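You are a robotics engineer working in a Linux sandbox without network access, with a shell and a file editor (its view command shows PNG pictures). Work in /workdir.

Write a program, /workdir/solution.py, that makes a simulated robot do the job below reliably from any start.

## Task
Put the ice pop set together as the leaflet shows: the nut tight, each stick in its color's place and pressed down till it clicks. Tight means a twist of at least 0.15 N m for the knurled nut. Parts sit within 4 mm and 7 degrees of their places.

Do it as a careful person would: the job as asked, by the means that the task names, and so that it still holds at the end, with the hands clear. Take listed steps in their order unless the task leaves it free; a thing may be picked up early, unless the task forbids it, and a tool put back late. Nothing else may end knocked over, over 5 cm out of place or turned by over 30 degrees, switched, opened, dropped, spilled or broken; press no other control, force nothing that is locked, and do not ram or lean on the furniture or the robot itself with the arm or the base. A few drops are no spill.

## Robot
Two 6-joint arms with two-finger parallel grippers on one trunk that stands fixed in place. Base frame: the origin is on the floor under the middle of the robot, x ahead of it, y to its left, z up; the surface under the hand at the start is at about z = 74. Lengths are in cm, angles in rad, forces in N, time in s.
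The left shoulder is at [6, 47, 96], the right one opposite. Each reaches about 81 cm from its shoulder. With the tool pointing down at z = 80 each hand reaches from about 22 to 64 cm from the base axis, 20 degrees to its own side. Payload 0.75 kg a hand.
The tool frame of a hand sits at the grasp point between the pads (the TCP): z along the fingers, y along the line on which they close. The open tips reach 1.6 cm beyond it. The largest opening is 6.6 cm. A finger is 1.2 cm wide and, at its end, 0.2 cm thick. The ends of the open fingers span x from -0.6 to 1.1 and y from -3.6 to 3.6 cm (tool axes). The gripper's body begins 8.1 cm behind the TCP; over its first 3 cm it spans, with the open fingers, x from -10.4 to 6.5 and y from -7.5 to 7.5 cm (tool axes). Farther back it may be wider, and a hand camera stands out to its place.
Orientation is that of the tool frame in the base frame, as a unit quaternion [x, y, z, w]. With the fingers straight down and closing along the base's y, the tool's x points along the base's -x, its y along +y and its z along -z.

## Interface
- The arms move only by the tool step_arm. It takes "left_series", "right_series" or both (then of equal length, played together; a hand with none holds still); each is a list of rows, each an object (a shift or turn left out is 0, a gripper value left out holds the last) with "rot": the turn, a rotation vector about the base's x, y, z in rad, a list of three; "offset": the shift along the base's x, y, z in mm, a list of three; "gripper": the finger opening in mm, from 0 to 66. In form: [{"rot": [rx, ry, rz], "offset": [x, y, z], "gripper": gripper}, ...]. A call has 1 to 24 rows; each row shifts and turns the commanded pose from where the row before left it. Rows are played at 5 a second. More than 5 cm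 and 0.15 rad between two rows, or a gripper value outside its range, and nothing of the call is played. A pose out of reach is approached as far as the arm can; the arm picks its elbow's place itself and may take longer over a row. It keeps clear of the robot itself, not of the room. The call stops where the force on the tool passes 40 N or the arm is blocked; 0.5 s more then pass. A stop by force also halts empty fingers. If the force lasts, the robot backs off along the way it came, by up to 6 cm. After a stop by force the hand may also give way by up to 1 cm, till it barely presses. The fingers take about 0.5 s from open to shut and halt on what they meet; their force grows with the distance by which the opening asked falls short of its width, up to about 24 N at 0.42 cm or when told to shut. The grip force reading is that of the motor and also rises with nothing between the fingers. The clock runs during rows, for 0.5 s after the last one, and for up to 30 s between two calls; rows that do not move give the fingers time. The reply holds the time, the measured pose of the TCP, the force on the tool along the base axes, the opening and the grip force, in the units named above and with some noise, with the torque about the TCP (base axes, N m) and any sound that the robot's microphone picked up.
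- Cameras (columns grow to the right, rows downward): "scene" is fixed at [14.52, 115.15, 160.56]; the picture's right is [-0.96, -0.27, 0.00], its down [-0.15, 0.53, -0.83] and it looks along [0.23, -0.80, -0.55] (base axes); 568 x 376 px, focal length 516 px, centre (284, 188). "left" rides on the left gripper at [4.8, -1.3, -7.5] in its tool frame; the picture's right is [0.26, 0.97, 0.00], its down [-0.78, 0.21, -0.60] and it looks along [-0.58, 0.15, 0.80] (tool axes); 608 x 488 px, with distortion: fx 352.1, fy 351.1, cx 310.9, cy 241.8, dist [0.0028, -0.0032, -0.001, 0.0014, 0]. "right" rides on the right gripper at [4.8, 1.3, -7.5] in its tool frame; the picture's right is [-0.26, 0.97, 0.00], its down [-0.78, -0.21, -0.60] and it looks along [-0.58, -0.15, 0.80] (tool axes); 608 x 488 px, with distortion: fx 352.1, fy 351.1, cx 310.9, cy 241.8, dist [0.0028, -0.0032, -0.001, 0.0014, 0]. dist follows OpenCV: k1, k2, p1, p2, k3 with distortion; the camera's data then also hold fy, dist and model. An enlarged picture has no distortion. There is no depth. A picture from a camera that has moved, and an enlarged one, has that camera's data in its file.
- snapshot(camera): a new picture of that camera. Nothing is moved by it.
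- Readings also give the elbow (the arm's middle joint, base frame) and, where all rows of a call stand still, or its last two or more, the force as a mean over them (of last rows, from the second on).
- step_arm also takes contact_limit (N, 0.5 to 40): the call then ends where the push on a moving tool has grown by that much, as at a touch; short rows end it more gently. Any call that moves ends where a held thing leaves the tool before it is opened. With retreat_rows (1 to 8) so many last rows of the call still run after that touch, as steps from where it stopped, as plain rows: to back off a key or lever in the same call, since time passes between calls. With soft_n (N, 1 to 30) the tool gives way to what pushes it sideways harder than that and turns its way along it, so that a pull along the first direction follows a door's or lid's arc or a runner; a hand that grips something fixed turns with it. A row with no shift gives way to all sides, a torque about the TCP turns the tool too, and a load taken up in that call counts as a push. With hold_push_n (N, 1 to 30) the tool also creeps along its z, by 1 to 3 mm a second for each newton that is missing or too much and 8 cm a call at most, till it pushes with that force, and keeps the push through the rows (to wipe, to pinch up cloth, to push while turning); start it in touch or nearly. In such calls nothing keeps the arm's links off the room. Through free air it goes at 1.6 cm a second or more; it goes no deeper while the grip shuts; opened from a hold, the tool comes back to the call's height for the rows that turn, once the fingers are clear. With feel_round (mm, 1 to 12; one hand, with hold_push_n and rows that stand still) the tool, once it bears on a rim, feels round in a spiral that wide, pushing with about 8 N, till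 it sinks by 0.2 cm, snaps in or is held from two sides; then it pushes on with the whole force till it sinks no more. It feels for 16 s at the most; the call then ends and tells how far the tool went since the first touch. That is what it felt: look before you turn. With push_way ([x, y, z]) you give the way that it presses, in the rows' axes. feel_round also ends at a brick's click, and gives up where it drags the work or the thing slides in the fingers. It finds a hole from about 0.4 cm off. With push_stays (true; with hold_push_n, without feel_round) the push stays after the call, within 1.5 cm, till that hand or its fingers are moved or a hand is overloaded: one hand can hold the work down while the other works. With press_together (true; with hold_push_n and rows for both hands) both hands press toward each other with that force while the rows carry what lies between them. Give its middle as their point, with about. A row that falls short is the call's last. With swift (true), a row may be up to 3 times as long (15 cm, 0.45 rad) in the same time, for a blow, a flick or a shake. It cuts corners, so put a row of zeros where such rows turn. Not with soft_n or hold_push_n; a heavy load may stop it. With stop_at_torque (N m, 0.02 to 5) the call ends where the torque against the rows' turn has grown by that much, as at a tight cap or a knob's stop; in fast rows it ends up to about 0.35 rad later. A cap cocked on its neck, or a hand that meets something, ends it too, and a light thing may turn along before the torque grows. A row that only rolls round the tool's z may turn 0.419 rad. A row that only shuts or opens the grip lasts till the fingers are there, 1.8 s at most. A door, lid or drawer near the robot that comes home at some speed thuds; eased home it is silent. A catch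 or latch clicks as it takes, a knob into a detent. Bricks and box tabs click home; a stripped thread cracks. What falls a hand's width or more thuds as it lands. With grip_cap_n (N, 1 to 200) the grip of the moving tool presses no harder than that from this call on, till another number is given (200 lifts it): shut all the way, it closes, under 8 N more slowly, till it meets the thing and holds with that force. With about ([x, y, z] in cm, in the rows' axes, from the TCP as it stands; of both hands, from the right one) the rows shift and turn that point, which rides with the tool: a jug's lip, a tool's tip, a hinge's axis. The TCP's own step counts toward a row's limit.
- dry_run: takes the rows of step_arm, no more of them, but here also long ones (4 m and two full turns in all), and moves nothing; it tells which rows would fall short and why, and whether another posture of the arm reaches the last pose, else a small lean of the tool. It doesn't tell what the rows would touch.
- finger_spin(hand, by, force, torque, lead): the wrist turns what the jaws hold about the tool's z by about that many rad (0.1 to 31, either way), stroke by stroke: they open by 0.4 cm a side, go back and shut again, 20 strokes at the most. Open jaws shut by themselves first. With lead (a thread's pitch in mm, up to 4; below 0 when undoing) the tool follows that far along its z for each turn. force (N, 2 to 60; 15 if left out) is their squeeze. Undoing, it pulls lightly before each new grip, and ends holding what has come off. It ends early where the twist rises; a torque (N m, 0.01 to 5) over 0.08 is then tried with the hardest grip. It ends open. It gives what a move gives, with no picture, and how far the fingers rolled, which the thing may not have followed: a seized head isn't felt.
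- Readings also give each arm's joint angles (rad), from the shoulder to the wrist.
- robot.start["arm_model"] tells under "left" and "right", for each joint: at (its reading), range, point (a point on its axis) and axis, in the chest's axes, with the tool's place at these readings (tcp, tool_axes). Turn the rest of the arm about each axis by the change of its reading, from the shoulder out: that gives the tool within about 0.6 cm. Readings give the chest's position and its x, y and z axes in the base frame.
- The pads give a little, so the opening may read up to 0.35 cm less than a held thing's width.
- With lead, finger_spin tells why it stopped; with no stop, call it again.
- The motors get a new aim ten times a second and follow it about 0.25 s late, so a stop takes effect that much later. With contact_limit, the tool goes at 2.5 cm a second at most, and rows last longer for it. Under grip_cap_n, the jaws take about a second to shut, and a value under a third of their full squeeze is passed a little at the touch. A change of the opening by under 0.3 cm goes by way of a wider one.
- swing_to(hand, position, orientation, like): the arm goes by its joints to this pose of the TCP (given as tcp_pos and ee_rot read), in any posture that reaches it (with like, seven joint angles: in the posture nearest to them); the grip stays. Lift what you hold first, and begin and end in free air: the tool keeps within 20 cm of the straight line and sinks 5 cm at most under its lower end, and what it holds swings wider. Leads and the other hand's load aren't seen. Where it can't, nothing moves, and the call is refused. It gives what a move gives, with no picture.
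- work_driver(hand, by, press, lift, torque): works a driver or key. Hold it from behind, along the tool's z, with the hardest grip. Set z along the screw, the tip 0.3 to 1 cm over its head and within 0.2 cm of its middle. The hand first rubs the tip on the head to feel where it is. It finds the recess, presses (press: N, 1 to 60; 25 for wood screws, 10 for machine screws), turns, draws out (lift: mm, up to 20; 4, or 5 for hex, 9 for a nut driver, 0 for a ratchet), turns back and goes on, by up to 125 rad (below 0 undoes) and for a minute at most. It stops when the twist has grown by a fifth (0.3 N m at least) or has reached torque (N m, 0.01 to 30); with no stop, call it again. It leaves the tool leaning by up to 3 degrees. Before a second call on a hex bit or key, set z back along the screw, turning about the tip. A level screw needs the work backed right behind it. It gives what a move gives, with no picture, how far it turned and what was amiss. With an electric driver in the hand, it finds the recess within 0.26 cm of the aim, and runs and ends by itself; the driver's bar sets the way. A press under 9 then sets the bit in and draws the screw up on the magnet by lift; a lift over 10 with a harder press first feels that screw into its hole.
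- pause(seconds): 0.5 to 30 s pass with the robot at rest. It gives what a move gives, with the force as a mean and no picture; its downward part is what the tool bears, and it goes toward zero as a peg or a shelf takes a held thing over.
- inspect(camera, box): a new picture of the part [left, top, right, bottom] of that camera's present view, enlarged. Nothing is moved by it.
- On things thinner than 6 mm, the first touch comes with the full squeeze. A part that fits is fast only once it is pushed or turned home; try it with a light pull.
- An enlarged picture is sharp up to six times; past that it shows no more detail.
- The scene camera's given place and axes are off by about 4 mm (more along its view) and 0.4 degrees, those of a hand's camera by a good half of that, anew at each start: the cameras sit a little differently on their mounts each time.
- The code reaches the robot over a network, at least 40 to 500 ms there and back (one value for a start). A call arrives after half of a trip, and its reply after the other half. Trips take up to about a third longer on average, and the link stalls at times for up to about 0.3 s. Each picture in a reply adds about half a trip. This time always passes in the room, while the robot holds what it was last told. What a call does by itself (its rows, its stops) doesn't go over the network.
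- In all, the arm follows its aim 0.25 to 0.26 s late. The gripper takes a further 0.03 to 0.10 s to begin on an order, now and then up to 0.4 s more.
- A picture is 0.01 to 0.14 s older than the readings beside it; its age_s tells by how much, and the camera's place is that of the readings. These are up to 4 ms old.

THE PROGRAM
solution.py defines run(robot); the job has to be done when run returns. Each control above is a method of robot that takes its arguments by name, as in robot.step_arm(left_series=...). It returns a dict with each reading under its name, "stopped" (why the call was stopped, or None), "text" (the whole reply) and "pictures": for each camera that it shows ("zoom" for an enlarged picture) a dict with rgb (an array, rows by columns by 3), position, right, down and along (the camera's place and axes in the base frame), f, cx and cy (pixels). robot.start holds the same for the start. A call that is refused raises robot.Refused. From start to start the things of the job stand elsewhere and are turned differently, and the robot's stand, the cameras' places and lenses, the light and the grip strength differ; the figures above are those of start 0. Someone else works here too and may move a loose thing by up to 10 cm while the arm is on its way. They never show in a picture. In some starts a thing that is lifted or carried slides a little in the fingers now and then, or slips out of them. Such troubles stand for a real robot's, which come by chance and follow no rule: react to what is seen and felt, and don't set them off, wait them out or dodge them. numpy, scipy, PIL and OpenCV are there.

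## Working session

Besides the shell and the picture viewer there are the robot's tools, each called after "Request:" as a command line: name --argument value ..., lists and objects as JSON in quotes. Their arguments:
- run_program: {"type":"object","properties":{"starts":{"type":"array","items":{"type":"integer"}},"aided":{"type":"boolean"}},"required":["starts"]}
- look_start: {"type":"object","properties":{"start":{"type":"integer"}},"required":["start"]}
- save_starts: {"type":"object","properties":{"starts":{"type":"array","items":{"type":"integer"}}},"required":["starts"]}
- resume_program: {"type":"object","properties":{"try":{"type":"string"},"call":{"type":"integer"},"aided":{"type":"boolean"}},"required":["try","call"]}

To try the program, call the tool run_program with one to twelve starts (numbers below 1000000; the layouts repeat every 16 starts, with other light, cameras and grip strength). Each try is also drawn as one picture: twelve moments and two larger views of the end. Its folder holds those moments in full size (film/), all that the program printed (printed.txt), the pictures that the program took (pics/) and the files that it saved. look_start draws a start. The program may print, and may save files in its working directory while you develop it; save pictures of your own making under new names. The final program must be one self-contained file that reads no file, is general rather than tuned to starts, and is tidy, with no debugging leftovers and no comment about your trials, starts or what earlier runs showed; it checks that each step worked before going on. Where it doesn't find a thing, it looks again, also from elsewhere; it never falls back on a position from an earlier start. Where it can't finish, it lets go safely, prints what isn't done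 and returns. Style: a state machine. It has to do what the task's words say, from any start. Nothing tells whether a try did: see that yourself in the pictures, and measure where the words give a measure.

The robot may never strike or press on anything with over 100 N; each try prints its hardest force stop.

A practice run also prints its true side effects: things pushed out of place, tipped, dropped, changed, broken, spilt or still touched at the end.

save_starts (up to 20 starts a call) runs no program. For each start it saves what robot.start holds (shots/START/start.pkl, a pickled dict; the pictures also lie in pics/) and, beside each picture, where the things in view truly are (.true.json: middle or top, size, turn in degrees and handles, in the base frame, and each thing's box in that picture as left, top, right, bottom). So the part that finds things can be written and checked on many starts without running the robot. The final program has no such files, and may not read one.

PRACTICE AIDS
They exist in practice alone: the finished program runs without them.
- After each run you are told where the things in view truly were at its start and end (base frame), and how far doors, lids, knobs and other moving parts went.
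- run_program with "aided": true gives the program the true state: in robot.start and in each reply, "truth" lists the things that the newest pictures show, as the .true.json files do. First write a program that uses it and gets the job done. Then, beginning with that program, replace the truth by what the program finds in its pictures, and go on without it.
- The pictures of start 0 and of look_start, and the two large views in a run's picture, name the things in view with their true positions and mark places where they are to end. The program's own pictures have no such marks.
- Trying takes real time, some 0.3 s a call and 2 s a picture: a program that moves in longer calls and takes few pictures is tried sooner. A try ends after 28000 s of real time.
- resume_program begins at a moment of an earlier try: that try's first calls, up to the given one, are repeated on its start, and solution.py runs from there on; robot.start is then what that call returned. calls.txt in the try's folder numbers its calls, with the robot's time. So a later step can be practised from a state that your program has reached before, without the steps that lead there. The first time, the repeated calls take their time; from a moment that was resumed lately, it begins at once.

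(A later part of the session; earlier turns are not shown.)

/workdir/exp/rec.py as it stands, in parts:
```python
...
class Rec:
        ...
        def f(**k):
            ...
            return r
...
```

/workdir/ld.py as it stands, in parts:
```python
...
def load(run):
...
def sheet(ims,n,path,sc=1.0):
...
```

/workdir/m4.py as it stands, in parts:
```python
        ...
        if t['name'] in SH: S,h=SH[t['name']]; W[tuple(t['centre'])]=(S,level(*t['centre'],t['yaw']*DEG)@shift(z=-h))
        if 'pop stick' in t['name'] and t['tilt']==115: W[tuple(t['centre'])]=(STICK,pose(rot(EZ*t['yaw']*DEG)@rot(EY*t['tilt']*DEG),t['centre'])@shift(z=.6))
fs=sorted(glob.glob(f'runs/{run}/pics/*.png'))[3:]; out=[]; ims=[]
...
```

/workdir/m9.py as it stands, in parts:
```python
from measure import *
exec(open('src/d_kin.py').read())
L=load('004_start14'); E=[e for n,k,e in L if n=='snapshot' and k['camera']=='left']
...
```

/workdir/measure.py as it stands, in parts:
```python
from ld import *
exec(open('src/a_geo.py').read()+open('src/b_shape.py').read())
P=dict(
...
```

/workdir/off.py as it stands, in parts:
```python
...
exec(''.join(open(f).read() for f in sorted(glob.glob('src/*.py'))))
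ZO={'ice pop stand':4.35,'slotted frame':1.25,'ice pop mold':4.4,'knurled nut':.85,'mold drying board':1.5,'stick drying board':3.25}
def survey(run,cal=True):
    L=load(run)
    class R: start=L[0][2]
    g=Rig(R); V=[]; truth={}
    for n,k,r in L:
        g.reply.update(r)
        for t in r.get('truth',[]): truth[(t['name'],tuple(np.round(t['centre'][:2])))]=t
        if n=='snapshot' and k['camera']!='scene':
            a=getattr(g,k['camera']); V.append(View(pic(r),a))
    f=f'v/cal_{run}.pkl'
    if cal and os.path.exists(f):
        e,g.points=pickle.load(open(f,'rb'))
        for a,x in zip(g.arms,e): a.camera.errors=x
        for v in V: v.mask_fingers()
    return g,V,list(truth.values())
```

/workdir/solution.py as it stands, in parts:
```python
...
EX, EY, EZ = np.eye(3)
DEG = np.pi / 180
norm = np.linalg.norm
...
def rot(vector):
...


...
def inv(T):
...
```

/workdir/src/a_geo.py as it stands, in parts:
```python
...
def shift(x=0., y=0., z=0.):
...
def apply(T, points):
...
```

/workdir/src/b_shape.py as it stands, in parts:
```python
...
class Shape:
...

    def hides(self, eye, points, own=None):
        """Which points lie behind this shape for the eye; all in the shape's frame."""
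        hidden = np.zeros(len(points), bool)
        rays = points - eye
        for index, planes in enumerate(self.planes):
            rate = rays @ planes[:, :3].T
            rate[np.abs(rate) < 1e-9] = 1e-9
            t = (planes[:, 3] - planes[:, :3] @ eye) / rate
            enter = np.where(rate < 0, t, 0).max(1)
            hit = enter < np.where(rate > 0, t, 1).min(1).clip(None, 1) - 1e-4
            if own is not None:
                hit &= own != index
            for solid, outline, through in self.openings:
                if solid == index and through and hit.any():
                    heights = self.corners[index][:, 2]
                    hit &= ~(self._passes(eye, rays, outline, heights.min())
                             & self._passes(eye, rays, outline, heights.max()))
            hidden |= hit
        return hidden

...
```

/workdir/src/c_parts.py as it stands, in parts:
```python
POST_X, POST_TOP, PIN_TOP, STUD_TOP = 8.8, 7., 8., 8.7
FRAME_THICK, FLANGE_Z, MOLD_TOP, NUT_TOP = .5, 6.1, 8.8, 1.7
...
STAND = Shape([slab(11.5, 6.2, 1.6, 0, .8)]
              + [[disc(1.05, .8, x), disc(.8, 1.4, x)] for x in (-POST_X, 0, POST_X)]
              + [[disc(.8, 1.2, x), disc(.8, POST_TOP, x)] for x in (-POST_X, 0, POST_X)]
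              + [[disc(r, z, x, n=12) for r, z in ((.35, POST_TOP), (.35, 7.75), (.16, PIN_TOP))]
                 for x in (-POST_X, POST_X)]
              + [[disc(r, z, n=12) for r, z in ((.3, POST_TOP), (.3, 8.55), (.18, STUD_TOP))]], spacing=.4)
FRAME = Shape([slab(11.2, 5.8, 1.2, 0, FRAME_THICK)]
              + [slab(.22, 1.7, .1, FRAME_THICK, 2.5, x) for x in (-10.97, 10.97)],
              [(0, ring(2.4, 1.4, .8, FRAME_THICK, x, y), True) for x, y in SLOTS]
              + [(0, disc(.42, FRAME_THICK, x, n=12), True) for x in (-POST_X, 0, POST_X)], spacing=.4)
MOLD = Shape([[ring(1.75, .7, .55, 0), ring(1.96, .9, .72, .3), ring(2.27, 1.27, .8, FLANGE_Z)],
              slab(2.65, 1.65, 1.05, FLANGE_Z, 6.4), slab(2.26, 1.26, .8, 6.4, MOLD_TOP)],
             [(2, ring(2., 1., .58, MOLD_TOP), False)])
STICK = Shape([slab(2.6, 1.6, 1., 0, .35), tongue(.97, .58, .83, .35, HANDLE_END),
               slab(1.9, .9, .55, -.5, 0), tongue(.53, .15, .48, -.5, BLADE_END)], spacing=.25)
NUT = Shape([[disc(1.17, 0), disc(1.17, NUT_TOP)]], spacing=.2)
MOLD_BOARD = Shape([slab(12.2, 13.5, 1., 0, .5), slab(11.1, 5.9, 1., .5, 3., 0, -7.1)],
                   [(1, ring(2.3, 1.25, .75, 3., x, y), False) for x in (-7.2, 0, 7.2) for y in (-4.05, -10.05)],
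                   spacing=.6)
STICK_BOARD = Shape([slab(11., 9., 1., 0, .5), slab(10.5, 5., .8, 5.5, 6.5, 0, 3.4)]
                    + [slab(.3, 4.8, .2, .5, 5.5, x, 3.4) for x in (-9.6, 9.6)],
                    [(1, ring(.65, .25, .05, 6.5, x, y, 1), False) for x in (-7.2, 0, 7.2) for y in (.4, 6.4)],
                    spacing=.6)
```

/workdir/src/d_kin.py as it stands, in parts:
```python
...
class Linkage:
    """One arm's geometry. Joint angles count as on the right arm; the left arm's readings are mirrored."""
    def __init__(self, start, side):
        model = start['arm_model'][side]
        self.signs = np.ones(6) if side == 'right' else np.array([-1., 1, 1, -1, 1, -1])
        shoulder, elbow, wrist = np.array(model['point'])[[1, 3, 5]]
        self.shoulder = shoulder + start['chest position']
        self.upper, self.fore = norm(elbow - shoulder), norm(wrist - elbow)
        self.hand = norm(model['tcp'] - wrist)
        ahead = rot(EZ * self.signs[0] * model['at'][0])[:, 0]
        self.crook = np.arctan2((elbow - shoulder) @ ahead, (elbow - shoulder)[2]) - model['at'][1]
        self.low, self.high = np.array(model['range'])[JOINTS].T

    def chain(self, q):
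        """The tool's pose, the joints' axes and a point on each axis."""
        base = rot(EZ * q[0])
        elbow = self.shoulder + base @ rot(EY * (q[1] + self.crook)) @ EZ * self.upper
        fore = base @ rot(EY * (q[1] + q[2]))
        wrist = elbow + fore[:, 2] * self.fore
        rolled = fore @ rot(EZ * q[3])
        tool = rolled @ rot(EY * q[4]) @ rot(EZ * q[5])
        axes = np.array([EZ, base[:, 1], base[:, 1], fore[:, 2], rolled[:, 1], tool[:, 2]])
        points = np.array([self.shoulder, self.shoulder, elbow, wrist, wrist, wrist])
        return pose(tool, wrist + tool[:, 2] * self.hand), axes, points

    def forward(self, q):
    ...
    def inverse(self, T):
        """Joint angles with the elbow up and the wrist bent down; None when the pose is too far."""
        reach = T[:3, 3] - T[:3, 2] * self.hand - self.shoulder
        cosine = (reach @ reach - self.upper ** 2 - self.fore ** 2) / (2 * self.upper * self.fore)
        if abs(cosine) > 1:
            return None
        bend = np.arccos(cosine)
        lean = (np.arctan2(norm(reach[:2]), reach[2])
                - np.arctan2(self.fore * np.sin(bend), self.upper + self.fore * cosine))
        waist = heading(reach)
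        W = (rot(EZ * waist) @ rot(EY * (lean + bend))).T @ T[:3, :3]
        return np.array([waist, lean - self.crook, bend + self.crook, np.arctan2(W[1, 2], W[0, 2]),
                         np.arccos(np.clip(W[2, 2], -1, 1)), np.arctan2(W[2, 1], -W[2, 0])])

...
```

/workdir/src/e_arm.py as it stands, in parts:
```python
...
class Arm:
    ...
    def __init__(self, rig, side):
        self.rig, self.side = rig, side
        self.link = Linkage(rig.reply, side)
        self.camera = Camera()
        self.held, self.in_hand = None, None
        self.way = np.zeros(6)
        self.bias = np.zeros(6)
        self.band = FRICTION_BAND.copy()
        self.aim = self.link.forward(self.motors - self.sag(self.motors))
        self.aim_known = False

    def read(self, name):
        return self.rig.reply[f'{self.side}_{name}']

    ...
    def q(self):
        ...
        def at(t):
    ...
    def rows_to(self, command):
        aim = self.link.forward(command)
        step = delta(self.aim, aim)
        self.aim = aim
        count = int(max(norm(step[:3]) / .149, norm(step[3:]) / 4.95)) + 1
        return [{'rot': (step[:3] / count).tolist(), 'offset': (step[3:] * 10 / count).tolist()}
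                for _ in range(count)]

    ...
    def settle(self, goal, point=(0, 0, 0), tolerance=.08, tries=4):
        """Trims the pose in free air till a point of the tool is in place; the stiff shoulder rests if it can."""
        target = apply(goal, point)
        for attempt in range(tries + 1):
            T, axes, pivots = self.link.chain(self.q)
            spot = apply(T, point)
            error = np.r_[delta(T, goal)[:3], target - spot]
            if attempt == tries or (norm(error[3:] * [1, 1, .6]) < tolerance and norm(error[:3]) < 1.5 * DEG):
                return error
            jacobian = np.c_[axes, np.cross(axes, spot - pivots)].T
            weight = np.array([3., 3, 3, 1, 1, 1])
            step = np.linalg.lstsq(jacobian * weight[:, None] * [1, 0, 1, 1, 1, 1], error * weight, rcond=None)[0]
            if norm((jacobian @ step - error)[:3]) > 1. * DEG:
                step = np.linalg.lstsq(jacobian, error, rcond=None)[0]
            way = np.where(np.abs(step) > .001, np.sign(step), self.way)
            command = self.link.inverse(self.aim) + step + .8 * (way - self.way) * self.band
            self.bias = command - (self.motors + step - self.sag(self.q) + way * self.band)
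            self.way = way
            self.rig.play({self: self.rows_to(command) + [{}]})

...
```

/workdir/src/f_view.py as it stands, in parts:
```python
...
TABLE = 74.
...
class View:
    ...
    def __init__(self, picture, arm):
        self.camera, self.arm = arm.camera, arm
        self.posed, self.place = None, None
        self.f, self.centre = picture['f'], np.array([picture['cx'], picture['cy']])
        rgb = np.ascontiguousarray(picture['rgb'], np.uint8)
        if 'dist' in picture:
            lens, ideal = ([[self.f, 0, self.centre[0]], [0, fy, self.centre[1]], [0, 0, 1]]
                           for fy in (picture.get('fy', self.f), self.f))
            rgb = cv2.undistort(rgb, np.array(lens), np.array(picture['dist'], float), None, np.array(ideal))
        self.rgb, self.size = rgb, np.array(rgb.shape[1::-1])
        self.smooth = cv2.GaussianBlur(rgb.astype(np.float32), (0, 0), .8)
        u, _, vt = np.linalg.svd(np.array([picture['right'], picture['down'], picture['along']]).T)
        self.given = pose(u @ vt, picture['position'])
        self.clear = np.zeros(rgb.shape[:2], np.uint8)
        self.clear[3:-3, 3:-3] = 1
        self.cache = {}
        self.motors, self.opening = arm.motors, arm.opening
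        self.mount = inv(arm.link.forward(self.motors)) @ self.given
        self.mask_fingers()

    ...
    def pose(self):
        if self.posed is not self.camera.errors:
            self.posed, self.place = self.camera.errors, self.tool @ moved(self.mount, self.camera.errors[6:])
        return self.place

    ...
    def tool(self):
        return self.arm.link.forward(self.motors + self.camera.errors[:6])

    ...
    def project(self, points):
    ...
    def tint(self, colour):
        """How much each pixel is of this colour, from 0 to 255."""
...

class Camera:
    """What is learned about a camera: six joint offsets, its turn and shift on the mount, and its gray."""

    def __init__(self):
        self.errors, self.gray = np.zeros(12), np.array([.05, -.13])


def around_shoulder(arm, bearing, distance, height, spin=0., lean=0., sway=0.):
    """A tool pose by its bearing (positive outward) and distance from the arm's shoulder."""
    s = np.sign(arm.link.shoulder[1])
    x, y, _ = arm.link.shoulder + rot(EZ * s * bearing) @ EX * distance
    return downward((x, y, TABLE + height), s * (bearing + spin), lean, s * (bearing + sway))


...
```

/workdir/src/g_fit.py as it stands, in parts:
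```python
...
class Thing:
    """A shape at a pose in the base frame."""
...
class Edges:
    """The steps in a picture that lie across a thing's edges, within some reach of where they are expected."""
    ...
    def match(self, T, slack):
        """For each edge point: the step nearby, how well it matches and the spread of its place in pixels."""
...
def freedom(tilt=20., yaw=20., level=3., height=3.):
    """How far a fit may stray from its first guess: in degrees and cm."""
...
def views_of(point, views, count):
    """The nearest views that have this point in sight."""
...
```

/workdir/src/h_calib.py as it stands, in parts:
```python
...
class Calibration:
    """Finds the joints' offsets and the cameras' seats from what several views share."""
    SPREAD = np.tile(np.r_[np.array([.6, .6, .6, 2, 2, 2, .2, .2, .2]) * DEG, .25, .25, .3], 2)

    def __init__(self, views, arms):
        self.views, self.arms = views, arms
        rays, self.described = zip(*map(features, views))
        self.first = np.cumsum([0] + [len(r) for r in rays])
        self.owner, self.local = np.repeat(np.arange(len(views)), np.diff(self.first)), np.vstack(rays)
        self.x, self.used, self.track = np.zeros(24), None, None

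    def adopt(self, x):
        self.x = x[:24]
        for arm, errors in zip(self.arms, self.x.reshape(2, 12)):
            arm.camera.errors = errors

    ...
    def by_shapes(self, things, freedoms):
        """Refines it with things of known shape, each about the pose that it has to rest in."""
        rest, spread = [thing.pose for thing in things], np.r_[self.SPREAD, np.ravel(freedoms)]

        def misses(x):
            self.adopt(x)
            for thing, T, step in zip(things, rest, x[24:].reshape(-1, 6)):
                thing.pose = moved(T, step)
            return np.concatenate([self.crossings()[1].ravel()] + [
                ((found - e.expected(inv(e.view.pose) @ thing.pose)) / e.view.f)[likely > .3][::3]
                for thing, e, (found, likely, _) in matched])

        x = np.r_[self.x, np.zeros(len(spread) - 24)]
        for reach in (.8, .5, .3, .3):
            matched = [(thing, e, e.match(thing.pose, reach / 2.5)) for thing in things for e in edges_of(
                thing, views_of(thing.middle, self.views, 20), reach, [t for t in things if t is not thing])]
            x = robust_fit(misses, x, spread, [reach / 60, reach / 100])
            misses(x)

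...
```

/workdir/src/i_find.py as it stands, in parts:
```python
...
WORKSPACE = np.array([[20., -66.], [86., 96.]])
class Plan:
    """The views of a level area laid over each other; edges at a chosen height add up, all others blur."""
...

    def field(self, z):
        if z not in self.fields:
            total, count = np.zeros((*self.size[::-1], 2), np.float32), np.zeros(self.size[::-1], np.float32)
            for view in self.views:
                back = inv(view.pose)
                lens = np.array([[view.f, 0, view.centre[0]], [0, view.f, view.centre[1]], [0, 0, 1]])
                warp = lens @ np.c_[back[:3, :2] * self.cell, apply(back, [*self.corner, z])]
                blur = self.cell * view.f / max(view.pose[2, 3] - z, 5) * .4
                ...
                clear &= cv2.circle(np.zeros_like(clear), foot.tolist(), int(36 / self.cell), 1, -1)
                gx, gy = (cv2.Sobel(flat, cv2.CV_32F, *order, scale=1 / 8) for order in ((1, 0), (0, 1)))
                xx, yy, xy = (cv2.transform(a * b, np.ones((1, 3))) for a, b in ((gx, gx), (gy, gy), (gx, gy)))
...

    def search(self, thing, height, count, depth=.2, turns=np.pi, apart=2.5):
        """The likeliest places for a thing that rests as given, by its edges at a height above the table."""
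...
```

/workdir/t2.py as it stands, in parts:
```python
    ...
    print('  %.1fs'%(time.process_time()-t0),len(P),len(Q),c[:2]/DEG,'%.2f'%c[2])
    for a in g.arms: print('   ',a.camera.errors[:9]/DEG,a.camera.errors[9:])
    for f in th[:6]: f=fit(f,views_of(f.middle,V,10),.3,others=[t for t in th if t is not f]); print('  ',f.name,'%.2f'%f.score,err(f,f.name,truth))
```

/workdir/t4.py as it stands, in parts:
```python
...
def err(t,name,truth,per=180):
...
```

```bash
cd /workdir; sed -i "s/^L=load(run); r=L\[9\].*/L=load(run); r=L[9][2]; print({k:v for k,v in pic(r).items() if k!='rgb'},r['text'],L[8][2]['text'])/" t5.py; export OMP_NUM_THREADS=1; python t5.py 010_start1 & python t5.py 010_start5 | tail -8; wait
```

```text
base 2742 [ 0.11 -0.03] 74.40 []
m0 3529 [ 0.33 -0.11] 74.20 []
tilt 2715 [ 0.06 -0.05] 74.38 [ 0.3   0.6   0.11 -0.44]
shift 2550 [ 0.36 -0.  ] 74.39 [-0.09  0.26  0.06  0.09 -0.26 -0.06]
sag 2599 [-255.66 -174.19] 0.39 [ 0.    0.29  0.81 -0.39 -0.42  0.    0.    0.13  0.86 -0.55 -0.49  0.  ]
way 2670 [ 0.11 -0.01] 74.43 [-0.    0.05  0.04  0.02  0.03  0.02  0.01 -0.01 -0.02 -0.01 -0.01 -0.01]
scale 2554 [-253.91 -173.82] 0.39 [ 0.01  0.18 -0.23  0.15  0.05  0.01  0.07 -0.11 -0.34  0.24  0.13 -0.  ]
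play 2691 [0.12 0.03] 74.42 [-0.09 -0.03 -0.09 -0.05]
{'position': array([ 31.65,  44.66, 112.29]), 'right': array([-0.43,  0.9 ,  0.11]), 'down': array([0.85, 0.36, 0.39]), 'along': array([ 0.31,  0.26, -0.91]), 'f': 352.1, 'cx': 310.9, 'cy': 241.8, 'fy': 351.1, 'dist': array([ 0., -0., -0.,  0.,  0.]), 'model': 'radial', 'age_s': 0.042} taken clock: 13.2
left_tcp_pos: [34.02, 46.92, 103.95]
left_ee_rot: [-0.1, 0.986, 0.013, -0.129]
left_ft_force: [-3.7, -0.6, -1.9]
left_moment: [0.01, -0.09, 0.0]
left_gripper_width: 6.6
left_finger_force: 0.1
left_joint angles: [0.002, -0.087, 0.0, 1.763, 0.002, 1.726, 0.202]
left_elbow: [8.95, 46.72, 126.21]
right_tcp_pos: [33.19, -63.83, 102.01]
right_ee_rot: [0.267, 0.958, 0.026, -0.096]
right_ft_force: [-1.9, 2.4, -0.8]
right_moment: [-0.01, -0.03, 0.0]
right_gripper_width: 6.63
right_finger_force: 0.2
right_joint angles: [-0.553, 0.01, 0.0, 1.707, -0.003, 1.625, -0.009]
right_elbow: [11.27, -50.17, 126.02]
left joints allow a turn about the tool's z of: [3.142, -2.793]
chest position: [-0.03, 0.02, 95.99]
chest axes: [[1.0, 0.0, 0.0], [0.0, 1.0, 0.0], [0.0, 0.0, 1.0]]
[array([ 5.97, 47.02, 95.99]), array([  5.97, -46.98,  95.99])] [(np.float64(30.58976789712534), np.float64(29.99633810984267), np.float64(19.971394543196023), np.float64(0.19600510499397367)), (np.float64(30.587948607253807), np.float64(30.006347661786503), np.float64(19.971204270148558), np.float64(0.19579311023814625))]
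[[ 0.26 -0.78 -0.58  4.75]
 [ 0.97  0.21  0.15 -1.28]
 [ 0.   -0.6   0.8  -7.47]
 [ 0.    0.    0.    1.  ]]
[[-0.26 -0.77 -0.58  4.79]
 [ 0.97 -0.21 -0.15  1.27]
 [-0.   -0.6   0.8  -7.48]
 [ 0.    0.    0.    1.  ]]
base 3030 [-0.44  0.17] 73.96 []
m0 3955 [-0.21  0.19] 74.00 []
tilt 3000 [-0.49  0.01] 73.86 [-0.16  0.93 -0.52  0.11]
shift 3013 [-0.33  0.17] 73.93 [ 0.34  0.07  0.18 -0.34 -0.07 -0.18]
sag 2985 [-0.42  0.16] 74.05 [ 0.    0.01  0.38 -0.46 -0.28  0.    0.    0.11  1.66  0.24 -0.08  0.  ]
way 3017 [-0.44  0.17] 73.98 [ 0.01  0.03  0.02  0.01 -0.    0.01  0.    0.01 -0.   -0.    0.01  0.01]
scale 2982 [-0.42  0.14] 74.06 [-0.01 -0.05  0.01  0.29  0.15  0.    0.14  0.17 -0.14 -0.2   0.01  0.01]
play 3014 [-0.46  0.18] 73.98 [-0.05 -0.01  0.03 -0.02]
```

```bash
cd /workdir; python - <<'E'
import re
s=open('src/d_kin.py').read()
s=s.replace("""        self.shoulder = shoulder + start['chest position']
""","""        self.shoulder, self.foot = shoulder + start['chest position'], np.eye(3)
""").replace("base = rot(EZ * q[0])","base = self.foot @ rot(EZ * q[0])").replace("axes = np.array([EZ, base","axes = np.array([base[:, 2], base")
s=s.replace("reach = T[:3, 3] - T[:3, 2] * self.hand - self.shoulder","reach = (T[:3, 3] - T[:3, 2] * self.hand - self.shoulder) @ self.foot")
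s=s.replace("W = (rot(EZ * waist)","W = (self.foot @ rot(EZ * waist)")
open('src/d_kin.py','w').write(s)
s=open('src/e_arm.py').read()
s=s.replace("""        self.link = Linkage(rig.reply, side)
        self.camera = Camera()
""","""        self.nominal, self.link = Linkage(rig.reply, side), Linkage(rig.reply, side)
        self.errors, self.gray = np.zeros(18), np.array([.05, -.13])
""").replace("self.camera.errors","self.errors")
s=s.replace("""    def read(self""","""    def adopt(self, errors):
        \"\"\"Takes on six joint offsets, the camera's turn and shift on its mount, and those of the arm's foot.\"\"\"
        self.errors = errors
        self.link.foot, self.link.shoulder = rot(errors[12:15]), self.nominal.shoulder + errors[15:]

    def read(self""")
s=s.replace("self.link.forward(self.motors - self.sag","self.nominal.forward(self.motors - self.sag").replace("aim = self.link.forward(command)","aim = self.nominal.forward(command)").replace("self.link.inverse(self.aim)","self.nominal.inverse(self.aim)")
open('src/e_arm.py','w').write(s)
s=open('src/f_view.py').read()
a=s.index('class Camera'); b=s.index('def around_shoulder'); s=s[:a]+s[b:]
s=s.replace("self.camera, self.arm = arm.camera, arm","self.arm = arm").replace("self.camera.errors[6:]","self.arm.errors[6:12]").replace("self.camera.","self.arm.").replace("inv(arm.link.forward(self.motors))","inv(arm.nominal.forward(self.motors))")
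open('src/f_view.py','w').write(s)
s=open('src/h_calib.py').read()
s=s.replace(".25, .25, .3], 2)",".25, .25, .3,\n                           np.array([.4, .4, .01]) * DEG, .25, .25, .25], 2)").replace("np.zeros(24)","np.zeros(36)").replace("x[:24]","x[:36]").replace("reshape(2, 12)","reshape(2, 18)").replace("arm.camera.errors = errors","arm.adopt(errors)").replace("x[24:]","x[36:]").replace("len(spread) - 24","6 * len(things)")
open('src/h_calib.py','w').write(s)
E
sed -i 's/a.camera.errors=x/a.adopt(x)/' off.py; sed -i 's/a.camera.errors/a.errors/g; s/a.errors\[9:\])/a.errors[9:12],a.errors[12:14]\/DEG,a.errors[15:])/' t2.py; export OMP_NUM_THREADS=1; python t2.py 010_start{1,3,0,2} >v/o1 & python t2.py 010_start{5,4,6,7} > v/o2; wait; cat v/o1 v/o2 | grep -v scatter | awk '!/pop mold/ || ++n%3==1'
```

```text
  23.9s 714 337 [ 0.14 -0.05] 74.04
    [ 0.96 -0.2   0.1  -2.1   0.28  0.33  0.04  0.1   0.01] [ 0.17 -0.29 -0.32] [-0.07 -0.09] [ 0.24  0.01 -0.06]
    [ 1.37 -0.08  0.59 -3.17 -3.19  0.1   0.09  0.05 -0.02] [-0.29  0.06 -0.14] [-0.22 -0.58] [-0.25 -0.01 -0.18]
   pop stand 0.72 [ 0.42 -0.06  0.15] yaw 0.3 tilt 0.1/0
   frame 0.82 [ 0.31  0.05 -0.01] yaw 0.3 tilt 0.2/0
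   stick dry 0.67 [ 0.68 -0.07  0.  ] yaw 0.3 tilt 0.3/0
   pop mold 0.73 [ 0.32 -0.09 -0.05] yaw -0.1 tilt 0.2/0
  22.3s 838 408 [ 0.28 -0.03] 74.06
    [ 0.42 -0.   -0.   -1.29  0.67  2.01  0.06  0.05  0.02] [ 0.04 -0.12  0.07] [ 0.09 -0.01] [0.01 0.02 0.03]
    [ 0.08 -0.57  0.2  -0.22  0.31 -0.49 -0.22  0.01 -0.02] [-0.32 -0.25  0.27] [-0.15  0.3 ] [-0.01 -0.03 -0.15]
   pop stand 0.61 [-0.2   0.    0.14] yaw 0.4 tilt 0.1/0
   frame 0.84 [-0.18  0.04 -0.  ] yaw -0.4 tilt 0.1/0
   stick dry 0.64 [-0.08 -0.01  0.  ] yaw -0.0 tilt 0.3/0
   pop mold 0.73 [-0.13  0.02 -0.08] yaw 0.2 tilt 0.1/0
  22.6s 425 273 [ 0.18 -0.  ] 74.06
    [-0.16 -0.39  0.26  0.92 -0.38 -1.    0.09 -0.01 -0.01] [0.05 0.02 0.06] [0.17 0.09] [-0.01 -0.08 -0.09]
    [ 0.01 -0.5   0.21  0.29 -0.88  2.42 -0.02  0.11  0.04] [-0.19 -0.25  0.36] [0.02 0.26] [ 0.02  0.08 -0.19]
   pop stand 0.69 [0.11 0.13 0.16] yaw 0.6 tilt 0.1/0
   frame 0.77 [ 0.05  0.15 -0.01] yaw 0.1 tilt 0.2/0
   stick dry 0.68 [0.24 0.16 0.01] yaw 0.1 tilt 0.2/0
   pop mold 0.70 [ 0.14  0.07 -0.11] yaw 0.1 tilt 0.2/0
  23.7s 668 377 [0.01 0.01] 74.08
    [-0.56 -0.05  0.1   1.22 -0.75 -0.78 -0.12  0.09  0.  ] [-0.17 -0.07 -0.03] [ 0.06 -0.02] [-0.21  0.2   0.04]
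    [-1.2   0.25  0.35  3.92  0.65  1.09 -0.14  0.31  0.04] [-0.2  -0.05  0.27] [ 0.03 -0.37] [ 0.2  -0.2   0.07]
   pop stand 0.69 [-0.09  0.18  0.15] yaw 0.3 tilt 0.1/0
   frame 0.82 [-0.06  0.24 -0.01] yaw -0.1 tilt 0.1/0
   stick dry 0.67 [-0.13  0.23  0.01] yaw -0.1 tilt 0.4/0
   pop mold 0.74 [-0.15  0.23 -0.08] yaw -0.3 tilt 0.1/0
  23.9s 709 354 [ 0.09 -0.04] 74.06
    [ 0.63 -0.42 -0.26 -1.01  0.55 -0.25 -0.12 -0.16 -0.01] [ 0.09 -0.02 -0.27] [-0.21  0.48] [-0.06  0.21 -0.15]
    [-0.91 -0.58  0.06  3.85 -0.99  0.3  -0.08 -0.09  0.03] [-0.1  -0.16  0.32] [-0.04  0.19] [ 0.06 -0.21 -0.26]
   pop stand 0.77 [0.22 0.34 0.16] yaw -0.2 tilt 0.2/0
   frame 0.88 [0.05 0.42 0.01] yaw 0.3 tilt 0.1/0
   stick dry 0.67 [ 0.44  0.35 -0.03] yaw 0.3 tilt 0.3/0
   pop mold 0.72 [ 0.2   0.25 -0.05] yaw 0.4 tilt 0.2/0
  21.5s 518 284 [0.21 0.06] 74.08
    [ 0.18 -0.21 -0.14  0.57  2.    0.31 -0.05 -0.13  0.01] [ 0.03 -0.18 -0.18] [0.1  0.29] [ 0.12 -0.17 -0.01]
    [ 1.08 -0.39 -0.19 -2.26 -0.58  1.17  0.03 -0.39  0.01] [ 0.16  0.1  -0.3 ] [-0.17  0.34] [-0.11  0.16 -0.22]
   pop stand 0.66 [-0.15  0.31  0.16] yaw 0.5 tilt 0.1/0
   frame 0.79 [-0.38  0.27  0.  ] yaw 0.4 tilt 0.0/0
   stick dry 0.65 [0.08 0.26 0.02] yaw 0.4 tilt 0.4/0
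   pop mold 0.70 [-0.11  0.15 -0.04] yaw 0.9 tilt 0.3/0
  24.5s 835 409 [ 0.16 -0.03] 74.06
    [-0.04 -0.15  0.55 -1.35 -2.33  3.85  0.21 -0.13  0.03] [ 0.15  0.11 -0.04] [ 0.02 -0.17] [-0.12  0.05  0.11]
    [-0.87 -0.55  0.72  1.16  0.39  2.1  -0.06  0.28  0.01] [0.14 0.08 0.01] [-0.08  0.02] [ 0.11 -0.05 -0.08]
   pop stand 0.75 [ 0.03 -0.4   0.15] yaw -0.9 tilt 0.0/0
   frame 0.85 [ 0.24 -0.45 -0.01] yaw -0.8 tilt 0.1/0
   stick dry 0.65 [-0.2  -0.37 -0.  ] yaw -0.5 tilt 0.3/0
   pop mold 0.71 [ 0.06 -0.22 -0.08] yaw -0.4 tilt 0.3/0
  22.2s 785 410 [0.23 0.04] 74.08
    [-0.29 -0.26  0.83  1.66 -0.19  0.83  0.16 -0.07  0.02] [-0.26 -0.01  0.05] [ 0.39 -0.17] [-0.02 -0.08  0.15]
    [-0.11 -0.14  0.21  1.05  0.16 -1.45 -0.13 -0.01 -0.01] [ 0.09 -0.13  0.33] [0.08 0.01] [ 0.02  0.08 -0.13]
   pop stand 0.73 [-0.22  0.21  0.14] yaw 0.2 tilt 0.1/0
   frame 0.84 [-0.26  0.25  0.  ] yaw 0.2 tilt 0.1/0
   stick dry 0.69 [-0.04  0.24  0.02] yaw 0.1 tilt 0.2/0
   pop mold 0.62 [-0.23  0.28 -0.08] yaw -0.2 tilt 0.2/0
```

```bash
cd /workdir; python - <<'E'
s=open('src/b_shape.py').read()
s=s.replace('''    def hides(self, eye''','''    def distance(self, points):
        """About how far points in the shape's frame lie outside it."""
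        return np.min([(points @ planes[:, :3].T - planes[:, 3]).max(1) for planes in self.planes], axis=0)

    def hides(self, eye''',1)
open('src/b_shape.py','w').write(s)
s=open('src/i_find.py').read()
a=s.index("    def field("); b=s.index("                gx, gy =")
s=s[:a]+'''    def lay(self, view, image, z):
        """A picture as it falls on the level z, and where it is of use."""
        back = inv(view.pose)
        lens = np.array([[view.f, 0, view.centre[0]], [0, view.f, view.centre[1]], [0, 0, 1]])
        warp = lens @ np.c_[back[:3, :2] * self.cell, apply(back, [*self.corner, z])]
        flat, clear = (cv2.warpPerspective(source, warp, tuple(self.size), flags=cv2.WARP_INVERSE_MAP | how)
                       for source, how in ((image, cv2.INTER_LINEAR), (view.clear, cv2.INTER_NEAREST)))
        foot = ((view.pose[:2, 3] - self.corner) / self.cell).astype(int)
        return flat, clear & cv2.circle(np.zeros_like(clear), foot.tolist(), int(36 / self.cell), 1, -1)

    def field(self, z):
        if z not in self.fields:
            total, count = np.zeros((*self.size[::-1], 2), np.float32), np.zeros(self.size[::-1], np.float32)
            for view in self.views:
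                blur = self.cell * view.f / max(view.pose[2, 3] - z, 5) * .4
                flat, clear = self.lay(view, cv2.GaussianBlur(view.rgb, (0, 0), blur), z)
'''+s[b:]
s=s.rstrip()+'''

    def volume(self, colour):
        """For cells above the table, by x, y and z: the share of the views that see this colour there."""
        layers = []
        for z in TABLE + np.arange(0, 10, self.cell):
            laid = [self.lay(view, view.tint(colour), z) for view in self.views]
            seen = np.sum([clear for _, clear in laid], axis=0) + min(.5, len(self.views) / 10)
            layers.append((np.sum([flat * clear for flat, clear in laid], axis=0) / 255 / seen).T)
        return np.dstack(layers).astype(np.float32)

    def search_colour(self, thing, rotations, count):
        """Groups of likely poses for a coloured thing: its colour fills it and does not surround it."""
        shape, volume = thing.shape, self.volume(thing.colour)
        grid = np.stack(np.meshgrid(*[np.arange(-12, 13) * .6] * 3), -1).reshape(-1, 3) + [0, 0, .2]
        distance = shape.distance(grid)
        inside, shell = grid[distance < 0], grid[(distance > .6) & (distance < 1.1)][::5]
        slim = 1 / (norm(inside[:, None] - inside, axis=2) < 1.3).sum(1)
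        weights = np.r_[slim / slim.sum(), np.full(len(shell), -1 / len(shell))].astype(np.float32)
        dense = ndimage.uniform_filter(volume, 3)
        seeds = np.argwhere((dense > .3) & (dense - ndimage.uniform_filter(volume, (15, 15, 1)) > .17)
                            & (dense > .75 * ndimage.maximum_filter(dense, 5)))
        if not len(seeds):
            return []
        padded = np.pad(volume, 16)
        strides = np.array(padded.strides) // padded.itemsize
        points = np.vstack([inside, shell]) - inside.mean(0)
        scores = np.array([padded.ravel('K')[((seeds + 16) @ strides)[:, None]
                                             + np.round(points @ R.T / self.cell).astype(int) @ strides] @ weights
                           for R in rotations])
        places, groups = seeds * self.cell + [*self.corner, TABLE], []
        while len(groups) < count and scores.max() > .15:
            near = norm(places - places[scores.max(0).argmax()], axis=1) < 2.2
            local, group = np.where(near, scores, 0), []
            while len(group) < 3 and local.max() > .15:
                r, seed = np.unravel_index(local.argmax(), local.shape)
                group.append(thing.at(pose(rotations[r], places[seed]) @ pose(None, -inside.mean(0))))
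                local[(rotations[:, :, 2] @ rotations[r, :, 2] > .88)
                      & (np.abs(rotations[:, :, 0] @ rotations[r, :, 0]) > .6)] = 0
            groups.append(group)
            scores[:, near] = 0
        return groups


def rotations_of(tilts, rolls):
    return np.array([rot(EZ * yaw * DEG) @ rot(EY * tilt * DEG) @ rot(EZ * roll * DEG)
                     for yaw in range(0, 360, 15) for tilt in tilts for roll in rolls])


def overlap(a, b):
    if norm(a.middle - b.middle) > a.shape.radius + b.shape.radius:
        return False
    small, big = sorted((a, b), key=lambda thing: thing.shape.radius)
    return (big.shape.distance(apply(inv(big.pose) @ small.pose, small.shape.cloud)) < .25).mean() > .35


class Finder:
    """Finds the things of the job in some views of an area."""

    def __init__(self, views, known=(), area=WORKSPACE):
        self.views, self.known = views, list(known)
        self.fine, self.coarse = Plan(views, area), Plan(views, area, .5)

    def choose(self, groups, count, least, free=FREE, reach=.8):
        """The best of the guesses after fitting; those that fit badly or lie inside other things drop out."""
        def fitted(guess, views):
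            return fit(guess, views_of(guess.middle, self.views, views), reach, free, self.known)

        def score(thing):
            return thing.score

        rough = [max((fitted(guess, 5) for guess in group), key=score) for group in groups]
        chosen = []
        for thing in sorted((fitted(t, 10) for t in rough if t.score > least * .7), key=score, reverse=True):
            NOTE(thing.name, thing.colour, thing.score, thing.in_view, thing.middle) #DEBUG
            if (len(chosen) < count and thing.score > least and thing.in_view > 3 * thing.shape.radius
                    and not any(overlap(thing, other) for other in self.known if other.shape is not MOLD_BOARD)):
                chosen.append(thing)
                self.known.append(thing)
        return chosen

    def plate(self, name, shape, heights, top, least=.5, turns=1):
        guesses = [guess for z in heights for guess in self.fine.search(Thing(name, shape, shift(z=TABLE + z)), z + top, 2)]
        if turns == 2:
            middle = shape.point[np.abs(shape.point[:, 2] - top) < .1].mean(0)
            guesses += [g.at(g.pose @ pose(rot(EZ * np.pi), middle) @ pose(None, -middle)) for g in guesses]
        return self.choose([[guess] for guess in guesses], 1, least, freedom(tilt=1, height=.3))

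    def stand(self):
        return self.plate('stand', STAND, [0], .8)

    def frame(self):
        return self.plate('frame', FRAME, [2], FRAME_THICK) or self.plate('frame', FRAME, [0, 1, 3, POST_TOP], FRAME_THICK)

    def boards(self):
        return (self.plate('mold board', MOLD_BOARD, [0], 3., .35, 2)
                + self.plate('stick board', STICK_BOARD, [0], 6.5, .35, 2))

    def upright_molds(self, count):
        guesses = self.fine.search(Thing('mold', MOLD, shift(z=TABLE + .2)), MOLD_TOP + .2, count + 3)
        return self.choose([[guess] for guess in guesses], count, .42, freedom(tilt=3, height=.5))

    def lying_molds(self, count):
        groups = []
        for roll, z in ((np.pi / 2, 1.45), (0, 2.45)) if count else ():
            lying = Thing('mold', MOLD, pose(rot(EY * 83 * DEG) @ rot(EZ * roll), EZ * (TABLE + z)) @ pose(None, -MOLD.middle))
            for guess in self.fine.search(lying, z + .4, 16, depth=2., turns=2 * np.pi, apart=1.5):
                groups.append([guess, guess.at(pose(rot(EZ * np.pi), guess.middle) @ pose(None, -guess.middle) @ guess.pose)])
        return self.choose(groups, count, .42, reach=1.)

    def sticks(self, colour, count):
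        rotations = rotations_of((0, 20, 68, 80, 92, 104, 115, 128), (0, 45, 90, 135))
        return self.choose(self.coarse.search_colour(Thing('stick', STICK, None, colour), rotations, count + 4), count, .45)

    def nut(self):
        rotations = rotations_of((0, 90), (0,))
        return self.choose(self.coarse.search_colour(Thing('nut', NUT, None, 'black'), rotations, 8), 1, .35)


'''
open('src/i_find.py','w').write(s)
s=open('off.py').read()
s+='''
def NOTE(*a):
    if os.environ.get('V'): print('     ',*[('%.2f'%x if isinstance(x,float) else x) for x in a])
'''
open('off.py','w').write(s)
E
cat > t6.py <<'E'
from t4 import *
import off
for run in sys.argv[1:]:
    g,V,truth=survey(run); F=Finder(V); print(run); t0=time.process_time(); S=[]
    off.NOTE=lambda *a: S.append(a[2])
    def rep(l):
        print('  %.0fs'%(time.process_time()-t0),l[0].name if l else '-',np.array(S),'; '.join(err(f,{'mold':'pop mold','stick':'pop stick','stand':'pop stand','mold board':'mold dry','stick board':'stick dry'}.get(f.name,f.name),truth) for f in l[-2:])); S.clear(); return l
    F.stand(); F.frame(); m=F.upright_molds(6); S.clear(); rep(F.boards())
    for c in('pink','purple','blue'): rep(F.sticks(c,2))
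    rep(F.nut())
    if len(m)<6: rep(F.lying_molds(6-len(m)))
    pickle.dump([(t.name,t.pose,t.colour) for t in F.known],open(f'v/things_{run}.pkl','wb'))
E
export OMP_NUM_THREADS=1; python t6.py 010_start{1,3,0,2} >v/o1 & python t6.py 010_start{5,4,6,7} > v/o2; wait; cat v/o1 v/o2
```

```text
010_start1
  10s mold board [0.55 0.42 0.41 0.32 0.68 0.48 0.31] [ 0.28  0.02 -0.14] yaw 0.3 tilt 0.1/0; [ 0.68 -0.07  0.  ] yaw 0.3 tilt 0.3/0
  11s stick [0.63 0.56] [ 0.46 -0.14 -0.1 ] yaw -0.0 tilt 115.6/115; [ 0.59 -0.05 -0.12] yaw 1.0 tilt 112.7/112
  13s stick [0.53 0.52] [ 0.59 -0.01 -0.04] yaw 0.6 tilt 106.0/105; [ 0.71  0.   -0.04] yaw 0.2 tilt 105.7/105
  15s stick [0.58 0.56] [ 0.67 -0.14 -0.19] yaw 2.8 tilt 115.3/115; [ 0.41  0.04 -0.15] yaw 5.3 tilt 115.6/115
  16s nut [0.49 0.2 ] FALSE at [39.71 22.51 76.21]
010_start3
  10s mold board [0.58 0.47 0.38 0.3  0.64 0.45 0.34] [-0.22 -0.04 -0.11] yaw -0.3 tilt 0.2/0; [-0.08 -0.01  0.  ] yaw -0.0 tilt 0.3/0
  11s stick [0.75 0.55 0.41] [-0.11 -0.03 -0.03] yaw -0.7 tilt 130.5/131; [-0.17 -0.03  0.  ] yaw 1.2 tilt 110.2/109
  14s stick [0.69 0.61] [-0.19 -0.02 -0.17] yaw -0.5 tilt 115.0/115; [-0.13 -0.06 -0.12] yaw -1.9 tilt 113.9/114
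  15s stick [0.59 0.56] [-0.17 -0.05 -0.11] yaw 0.2 tilt 115.4/115; [-0.18  0.01 -0.02] yaw 0.3 tilt 98.1/97
  17s nut [0.62 0.59 0.59 0.3  0.3  0.29 0.  ] FALSE at [36.13 21.48 76.64]
  24s mold [0.68 0.51 0.5  0.48 0.48 0.46 0.44 0.38 0.38 0.38 0.35 0.35 0.34 0.33 0.33 0.32 0.31 0.3  0.3  0.3  0.3  0.29 0.29 0.29 0.28 0.27 0.27 0.26 0.22] [-0.09  0.03 -0.05] yaw 0.7 tilt 80.5/81
010_start0
  10s mold board [0.59 0.45 0.36 0.29 0.68 0.44 0.31] [ 0.09  0.15 -0.1 ] yaw 0.1 tilt 0.0/0; [0.24 0.16 0.  ] yaw 0.1 tilt 0.2/0
  11s stick [0.58 0.57] [ 0.17  0.16 -0.01] yaw 0.5 tilt 106.1/105; [ 0.19  0.08 -0.08] yaw 0.6 tilt 115.3/115
  14s stick [0.56 0.52 0.52] [ 0.23  0.08 -0.15] yaw 0.4 tilt 115.4/115; [ 0.14  0.12 -0.12] yaw 8.2 tilt 66.9/68
  15s stick [0.65 0.54] [ 0.24  0.13 -0.15] yaw -1.2 tilt 115.2/115; [ 0.18  0.14 -0.11] yaw -3.2 tilt 115.5/115
  16s nut [0.71 0.57 0.35] FALSE at [44.42 37.75 76.03]
010_start2
  9s mold board [0.61 0.48 0.41 0.31 0.67 0.47 0.34 0.23] [-0.03  0.26 -0.05] yaw -0.1 tilt 0.2/0; [-0.13  0.23  0.01] yaw -0.1 tilt 0.4/0
  11s stick [0.59 0.59 0.54] [-0.14  0.27 -0.07] yaw 0.3 tilt 106.3/105; [-0.2   0.2  -0.11] yaw -0.2 tilt 115.8/115
  13s stick [0.63 0.52] [-0.19  0.22 -0.13] yaw -0.6 tilt 115.5/115; [-0.13  0.23 -0.06] yaw -0.2 tilt 106.3/105
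  14s stick [0.61 0.52 0.52] [-0.14  0.23 -0.08] yaw 1.4 tilt 115.7/115; [-0.21  0.21 -0.12] yaw 1.0 tilt 107.5/107
  16s nut [0.59 0.48 0.47 0.23] FALSE at [39.4  42.43 76.62]
010_start5
  10s mold board [0.57 0.45 0.39 0.32 0.67 0.44 0.34 0.23] [ 0.05  0.37 -0.19] yaw 0.3 tilt 0.8/0; [ 0.44  0.35 -0.03] yaw 0.3 tilt 0.3/0
  11s stick [0.66 0.6 ] [ 0.26  0.26 -0.13] yaw 0.9 tilt 115.6/115; [ 0.34  0.2  -0.19] yaw 2.6 tilt 115.0/115
  13s stick [0.57 0.52] [ 0.29  0.36 -0.11] yaw 0.3 tilt 106.7/105; [ 0.23  0.43 -0.14] yaw -1.5 tilt 115.7/115
  15s stick [0.73 0.52] [ 0.33  0.26 -0.19] yaw 1.3 tilt 115.4/115; [ 0.49  0.33 -0.09] yaw 1.0 tilt 105.5/105
  16s nut [0.78 0.76 0.64 0.61 0.56 0.1 ] FALSE at [34.41 27.95 76.12]
010_start4
  10s mold board [0.61 0.47 0.36 0.3  0.65 0.47 0.31 0.24] [-0.35  0.23 -0.05] yaw 0.4 tilt 0.2/0; [0.08 0.26 0.02] yaw 0.4 tilt 0.4/0
  11s stick [0.61 0.61 0.58] [ 0.13  0.38 -0.03] yaw -0.0 tilt 105.9/105; [-0.    0.21 -0.08] yaw -2.0 tilt 115.6/115
  14s stick [0.47 0.46 0.36] [ 0.09  0.36 -0.14] yaw 0.5 tilt 105.5/105
  15s stick [0.53 0.51 0.51] [ 0.01  0.26 -0.11] yaw -0.3 tilt 105.4/105; [ 0.06  0.22 -0.01] yaw 0.3 tilt 98.1/97
  16s nut [0.73 0.65 0.41 0.32 0.26] [ 0.09  0.48 -0.03] yaw 82.8 tilt 13.6/0
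010_start6
  10s mold board [0.6  0.47 0.36 0.33 0.65 0.45 0.33] [ 0.25 -0.35 -0.13] yaw -0.7 tilt 0.4/0; [-0.2  -0.37 -0.  ] yaw -0.5 tilt 0.3/0
  11s stick [0.68 0.68 0.61 0.61] [-0.18 -0.41  0.01] yaw -1.5 tilt 3.2/3; [-0.22 -0.33 -0.07] yaw -0.2 tilt 106.1/105
  13s stick [0.54 0.53 0.53 0.53] [-0.21 -0.52 -0.06] yaw 0.4 tilt 106.2/105; [-0.31 -0.55 -0.08] yaw 0.1 tilt 106.4/105
  15s stick [0.66 0.66 0.58] [-0.17 -0.28 -0.16] yaw -2.0 tilt 115.3/115; [-0.33 -0.37 -0.13] yaw 0.9 tilt 115.2/115
  16s nut [0.5  0.27 0.   0.  ] FALSE at [38.37 21.63 76.36]
010_start7
  10s mold board [0.55 0.48 0.37 0.31 0.69 0.47 0.34] [-0.27  0.26 -0.18] yaw 0.2 tilt 0.5/0; [-0.04  0.24  0.02] yaw 0.1 tilt 0.2/0
  11s stick [0.57 0.55] [-0.04  0.21 -0.08] yaw -2.0 tilt 107.7/107; [-0.13  0.26 -0.05] yaw 0.3 tilt 101.9/101
  13s stick [0.57 0.57 0.48] [-0.13  0.33 -0.15] yaw 3.4 tilt 114.9/115; [-0.14  0.22 -0.09] yaw -1.3 tilt 115.7/116
  14s stick [0.61 0.51] [-0.1   0.23 -0.14] yaw -2.2 tilt 115.5/115; [-0.07  0.26 -0.08] yaw 0.7 tilt 105.6/105
  16s nut [0.67 0.46 0.43 0.34 0.32 0.19] FALSE at [40.23 42.74 76.27]
  23s mold [0.61 0.57 0.55 0.52 0.49 0.47 0.45 0.36 0.35 0.33 0.33 0.33 0.33 0.32 0.32 0.31 0.3  0.3  0.26 0.24 0.24 0.23 0.22 0.19] FALSE at [52.53 27.98 73.53]
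```

```bash
cd /workdir; cat >> off.py <<'E'
SH={'stand':STAND,'frame':FRAME,'mold':MOLD,'stick':STICK,'nut':NUT,'mold board':MOLD_BOARD,'stick board':STICK_BOARD}
def things(run): return [Thing(n,SH[n],T,c) for n,T,c in pickle.load(open(f'v/things_{run}.pkl','rb'))]
def overlay(v,ts,others=(),size=300,margin=1.1,full=False):
    c=v.project(ts[0].middle); r=ts[0].shape.radius*v.f/norm(v.pose[:3,3]-ts[0].middle)*margin; sc=size/2/r
    if full: sc=full; c=np.zeros(2); r=0
    im=cv2.warpAffine(v.rgb[:,:,::-1],np.array([[sc,0,-(c[0]-r)*sc],[0,sc,-(c[1]-r)*sc]]),tuple((v.size*sc).astype(int)) if full else (size,size),flags=cv2.INTER_CUBIC)
    for t in ts:
        e=Edges(v,t,.3,[o for o in list(others)+list(ts) if o is not t])
        if len(e.points):
            for u,l in zip(v.project(apply(t.pose,e.points)),e.match(t.pose,.07)[1]): cv2.circle(im,tuple(np.round((u-c+r)*sc*8).astype(int)),8,(0,int(255*min(1,l*1.5)),int(255*min(1,2-2*l))),-1,cv2.LINE_AA,3)
    return im
E
cat > t7.py <<'E'
from off import *
run='010_start4'; g,V,truth=survey(run); K=things(run); ims=[]
for t in K:
    if t.colour:
        for v in views_of(t.middle,V,3): ims.append(overlay(v,[t],K))
sheet(ims,6,'v/a.png')
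E
python t7.py
```

```text
(no output)
```

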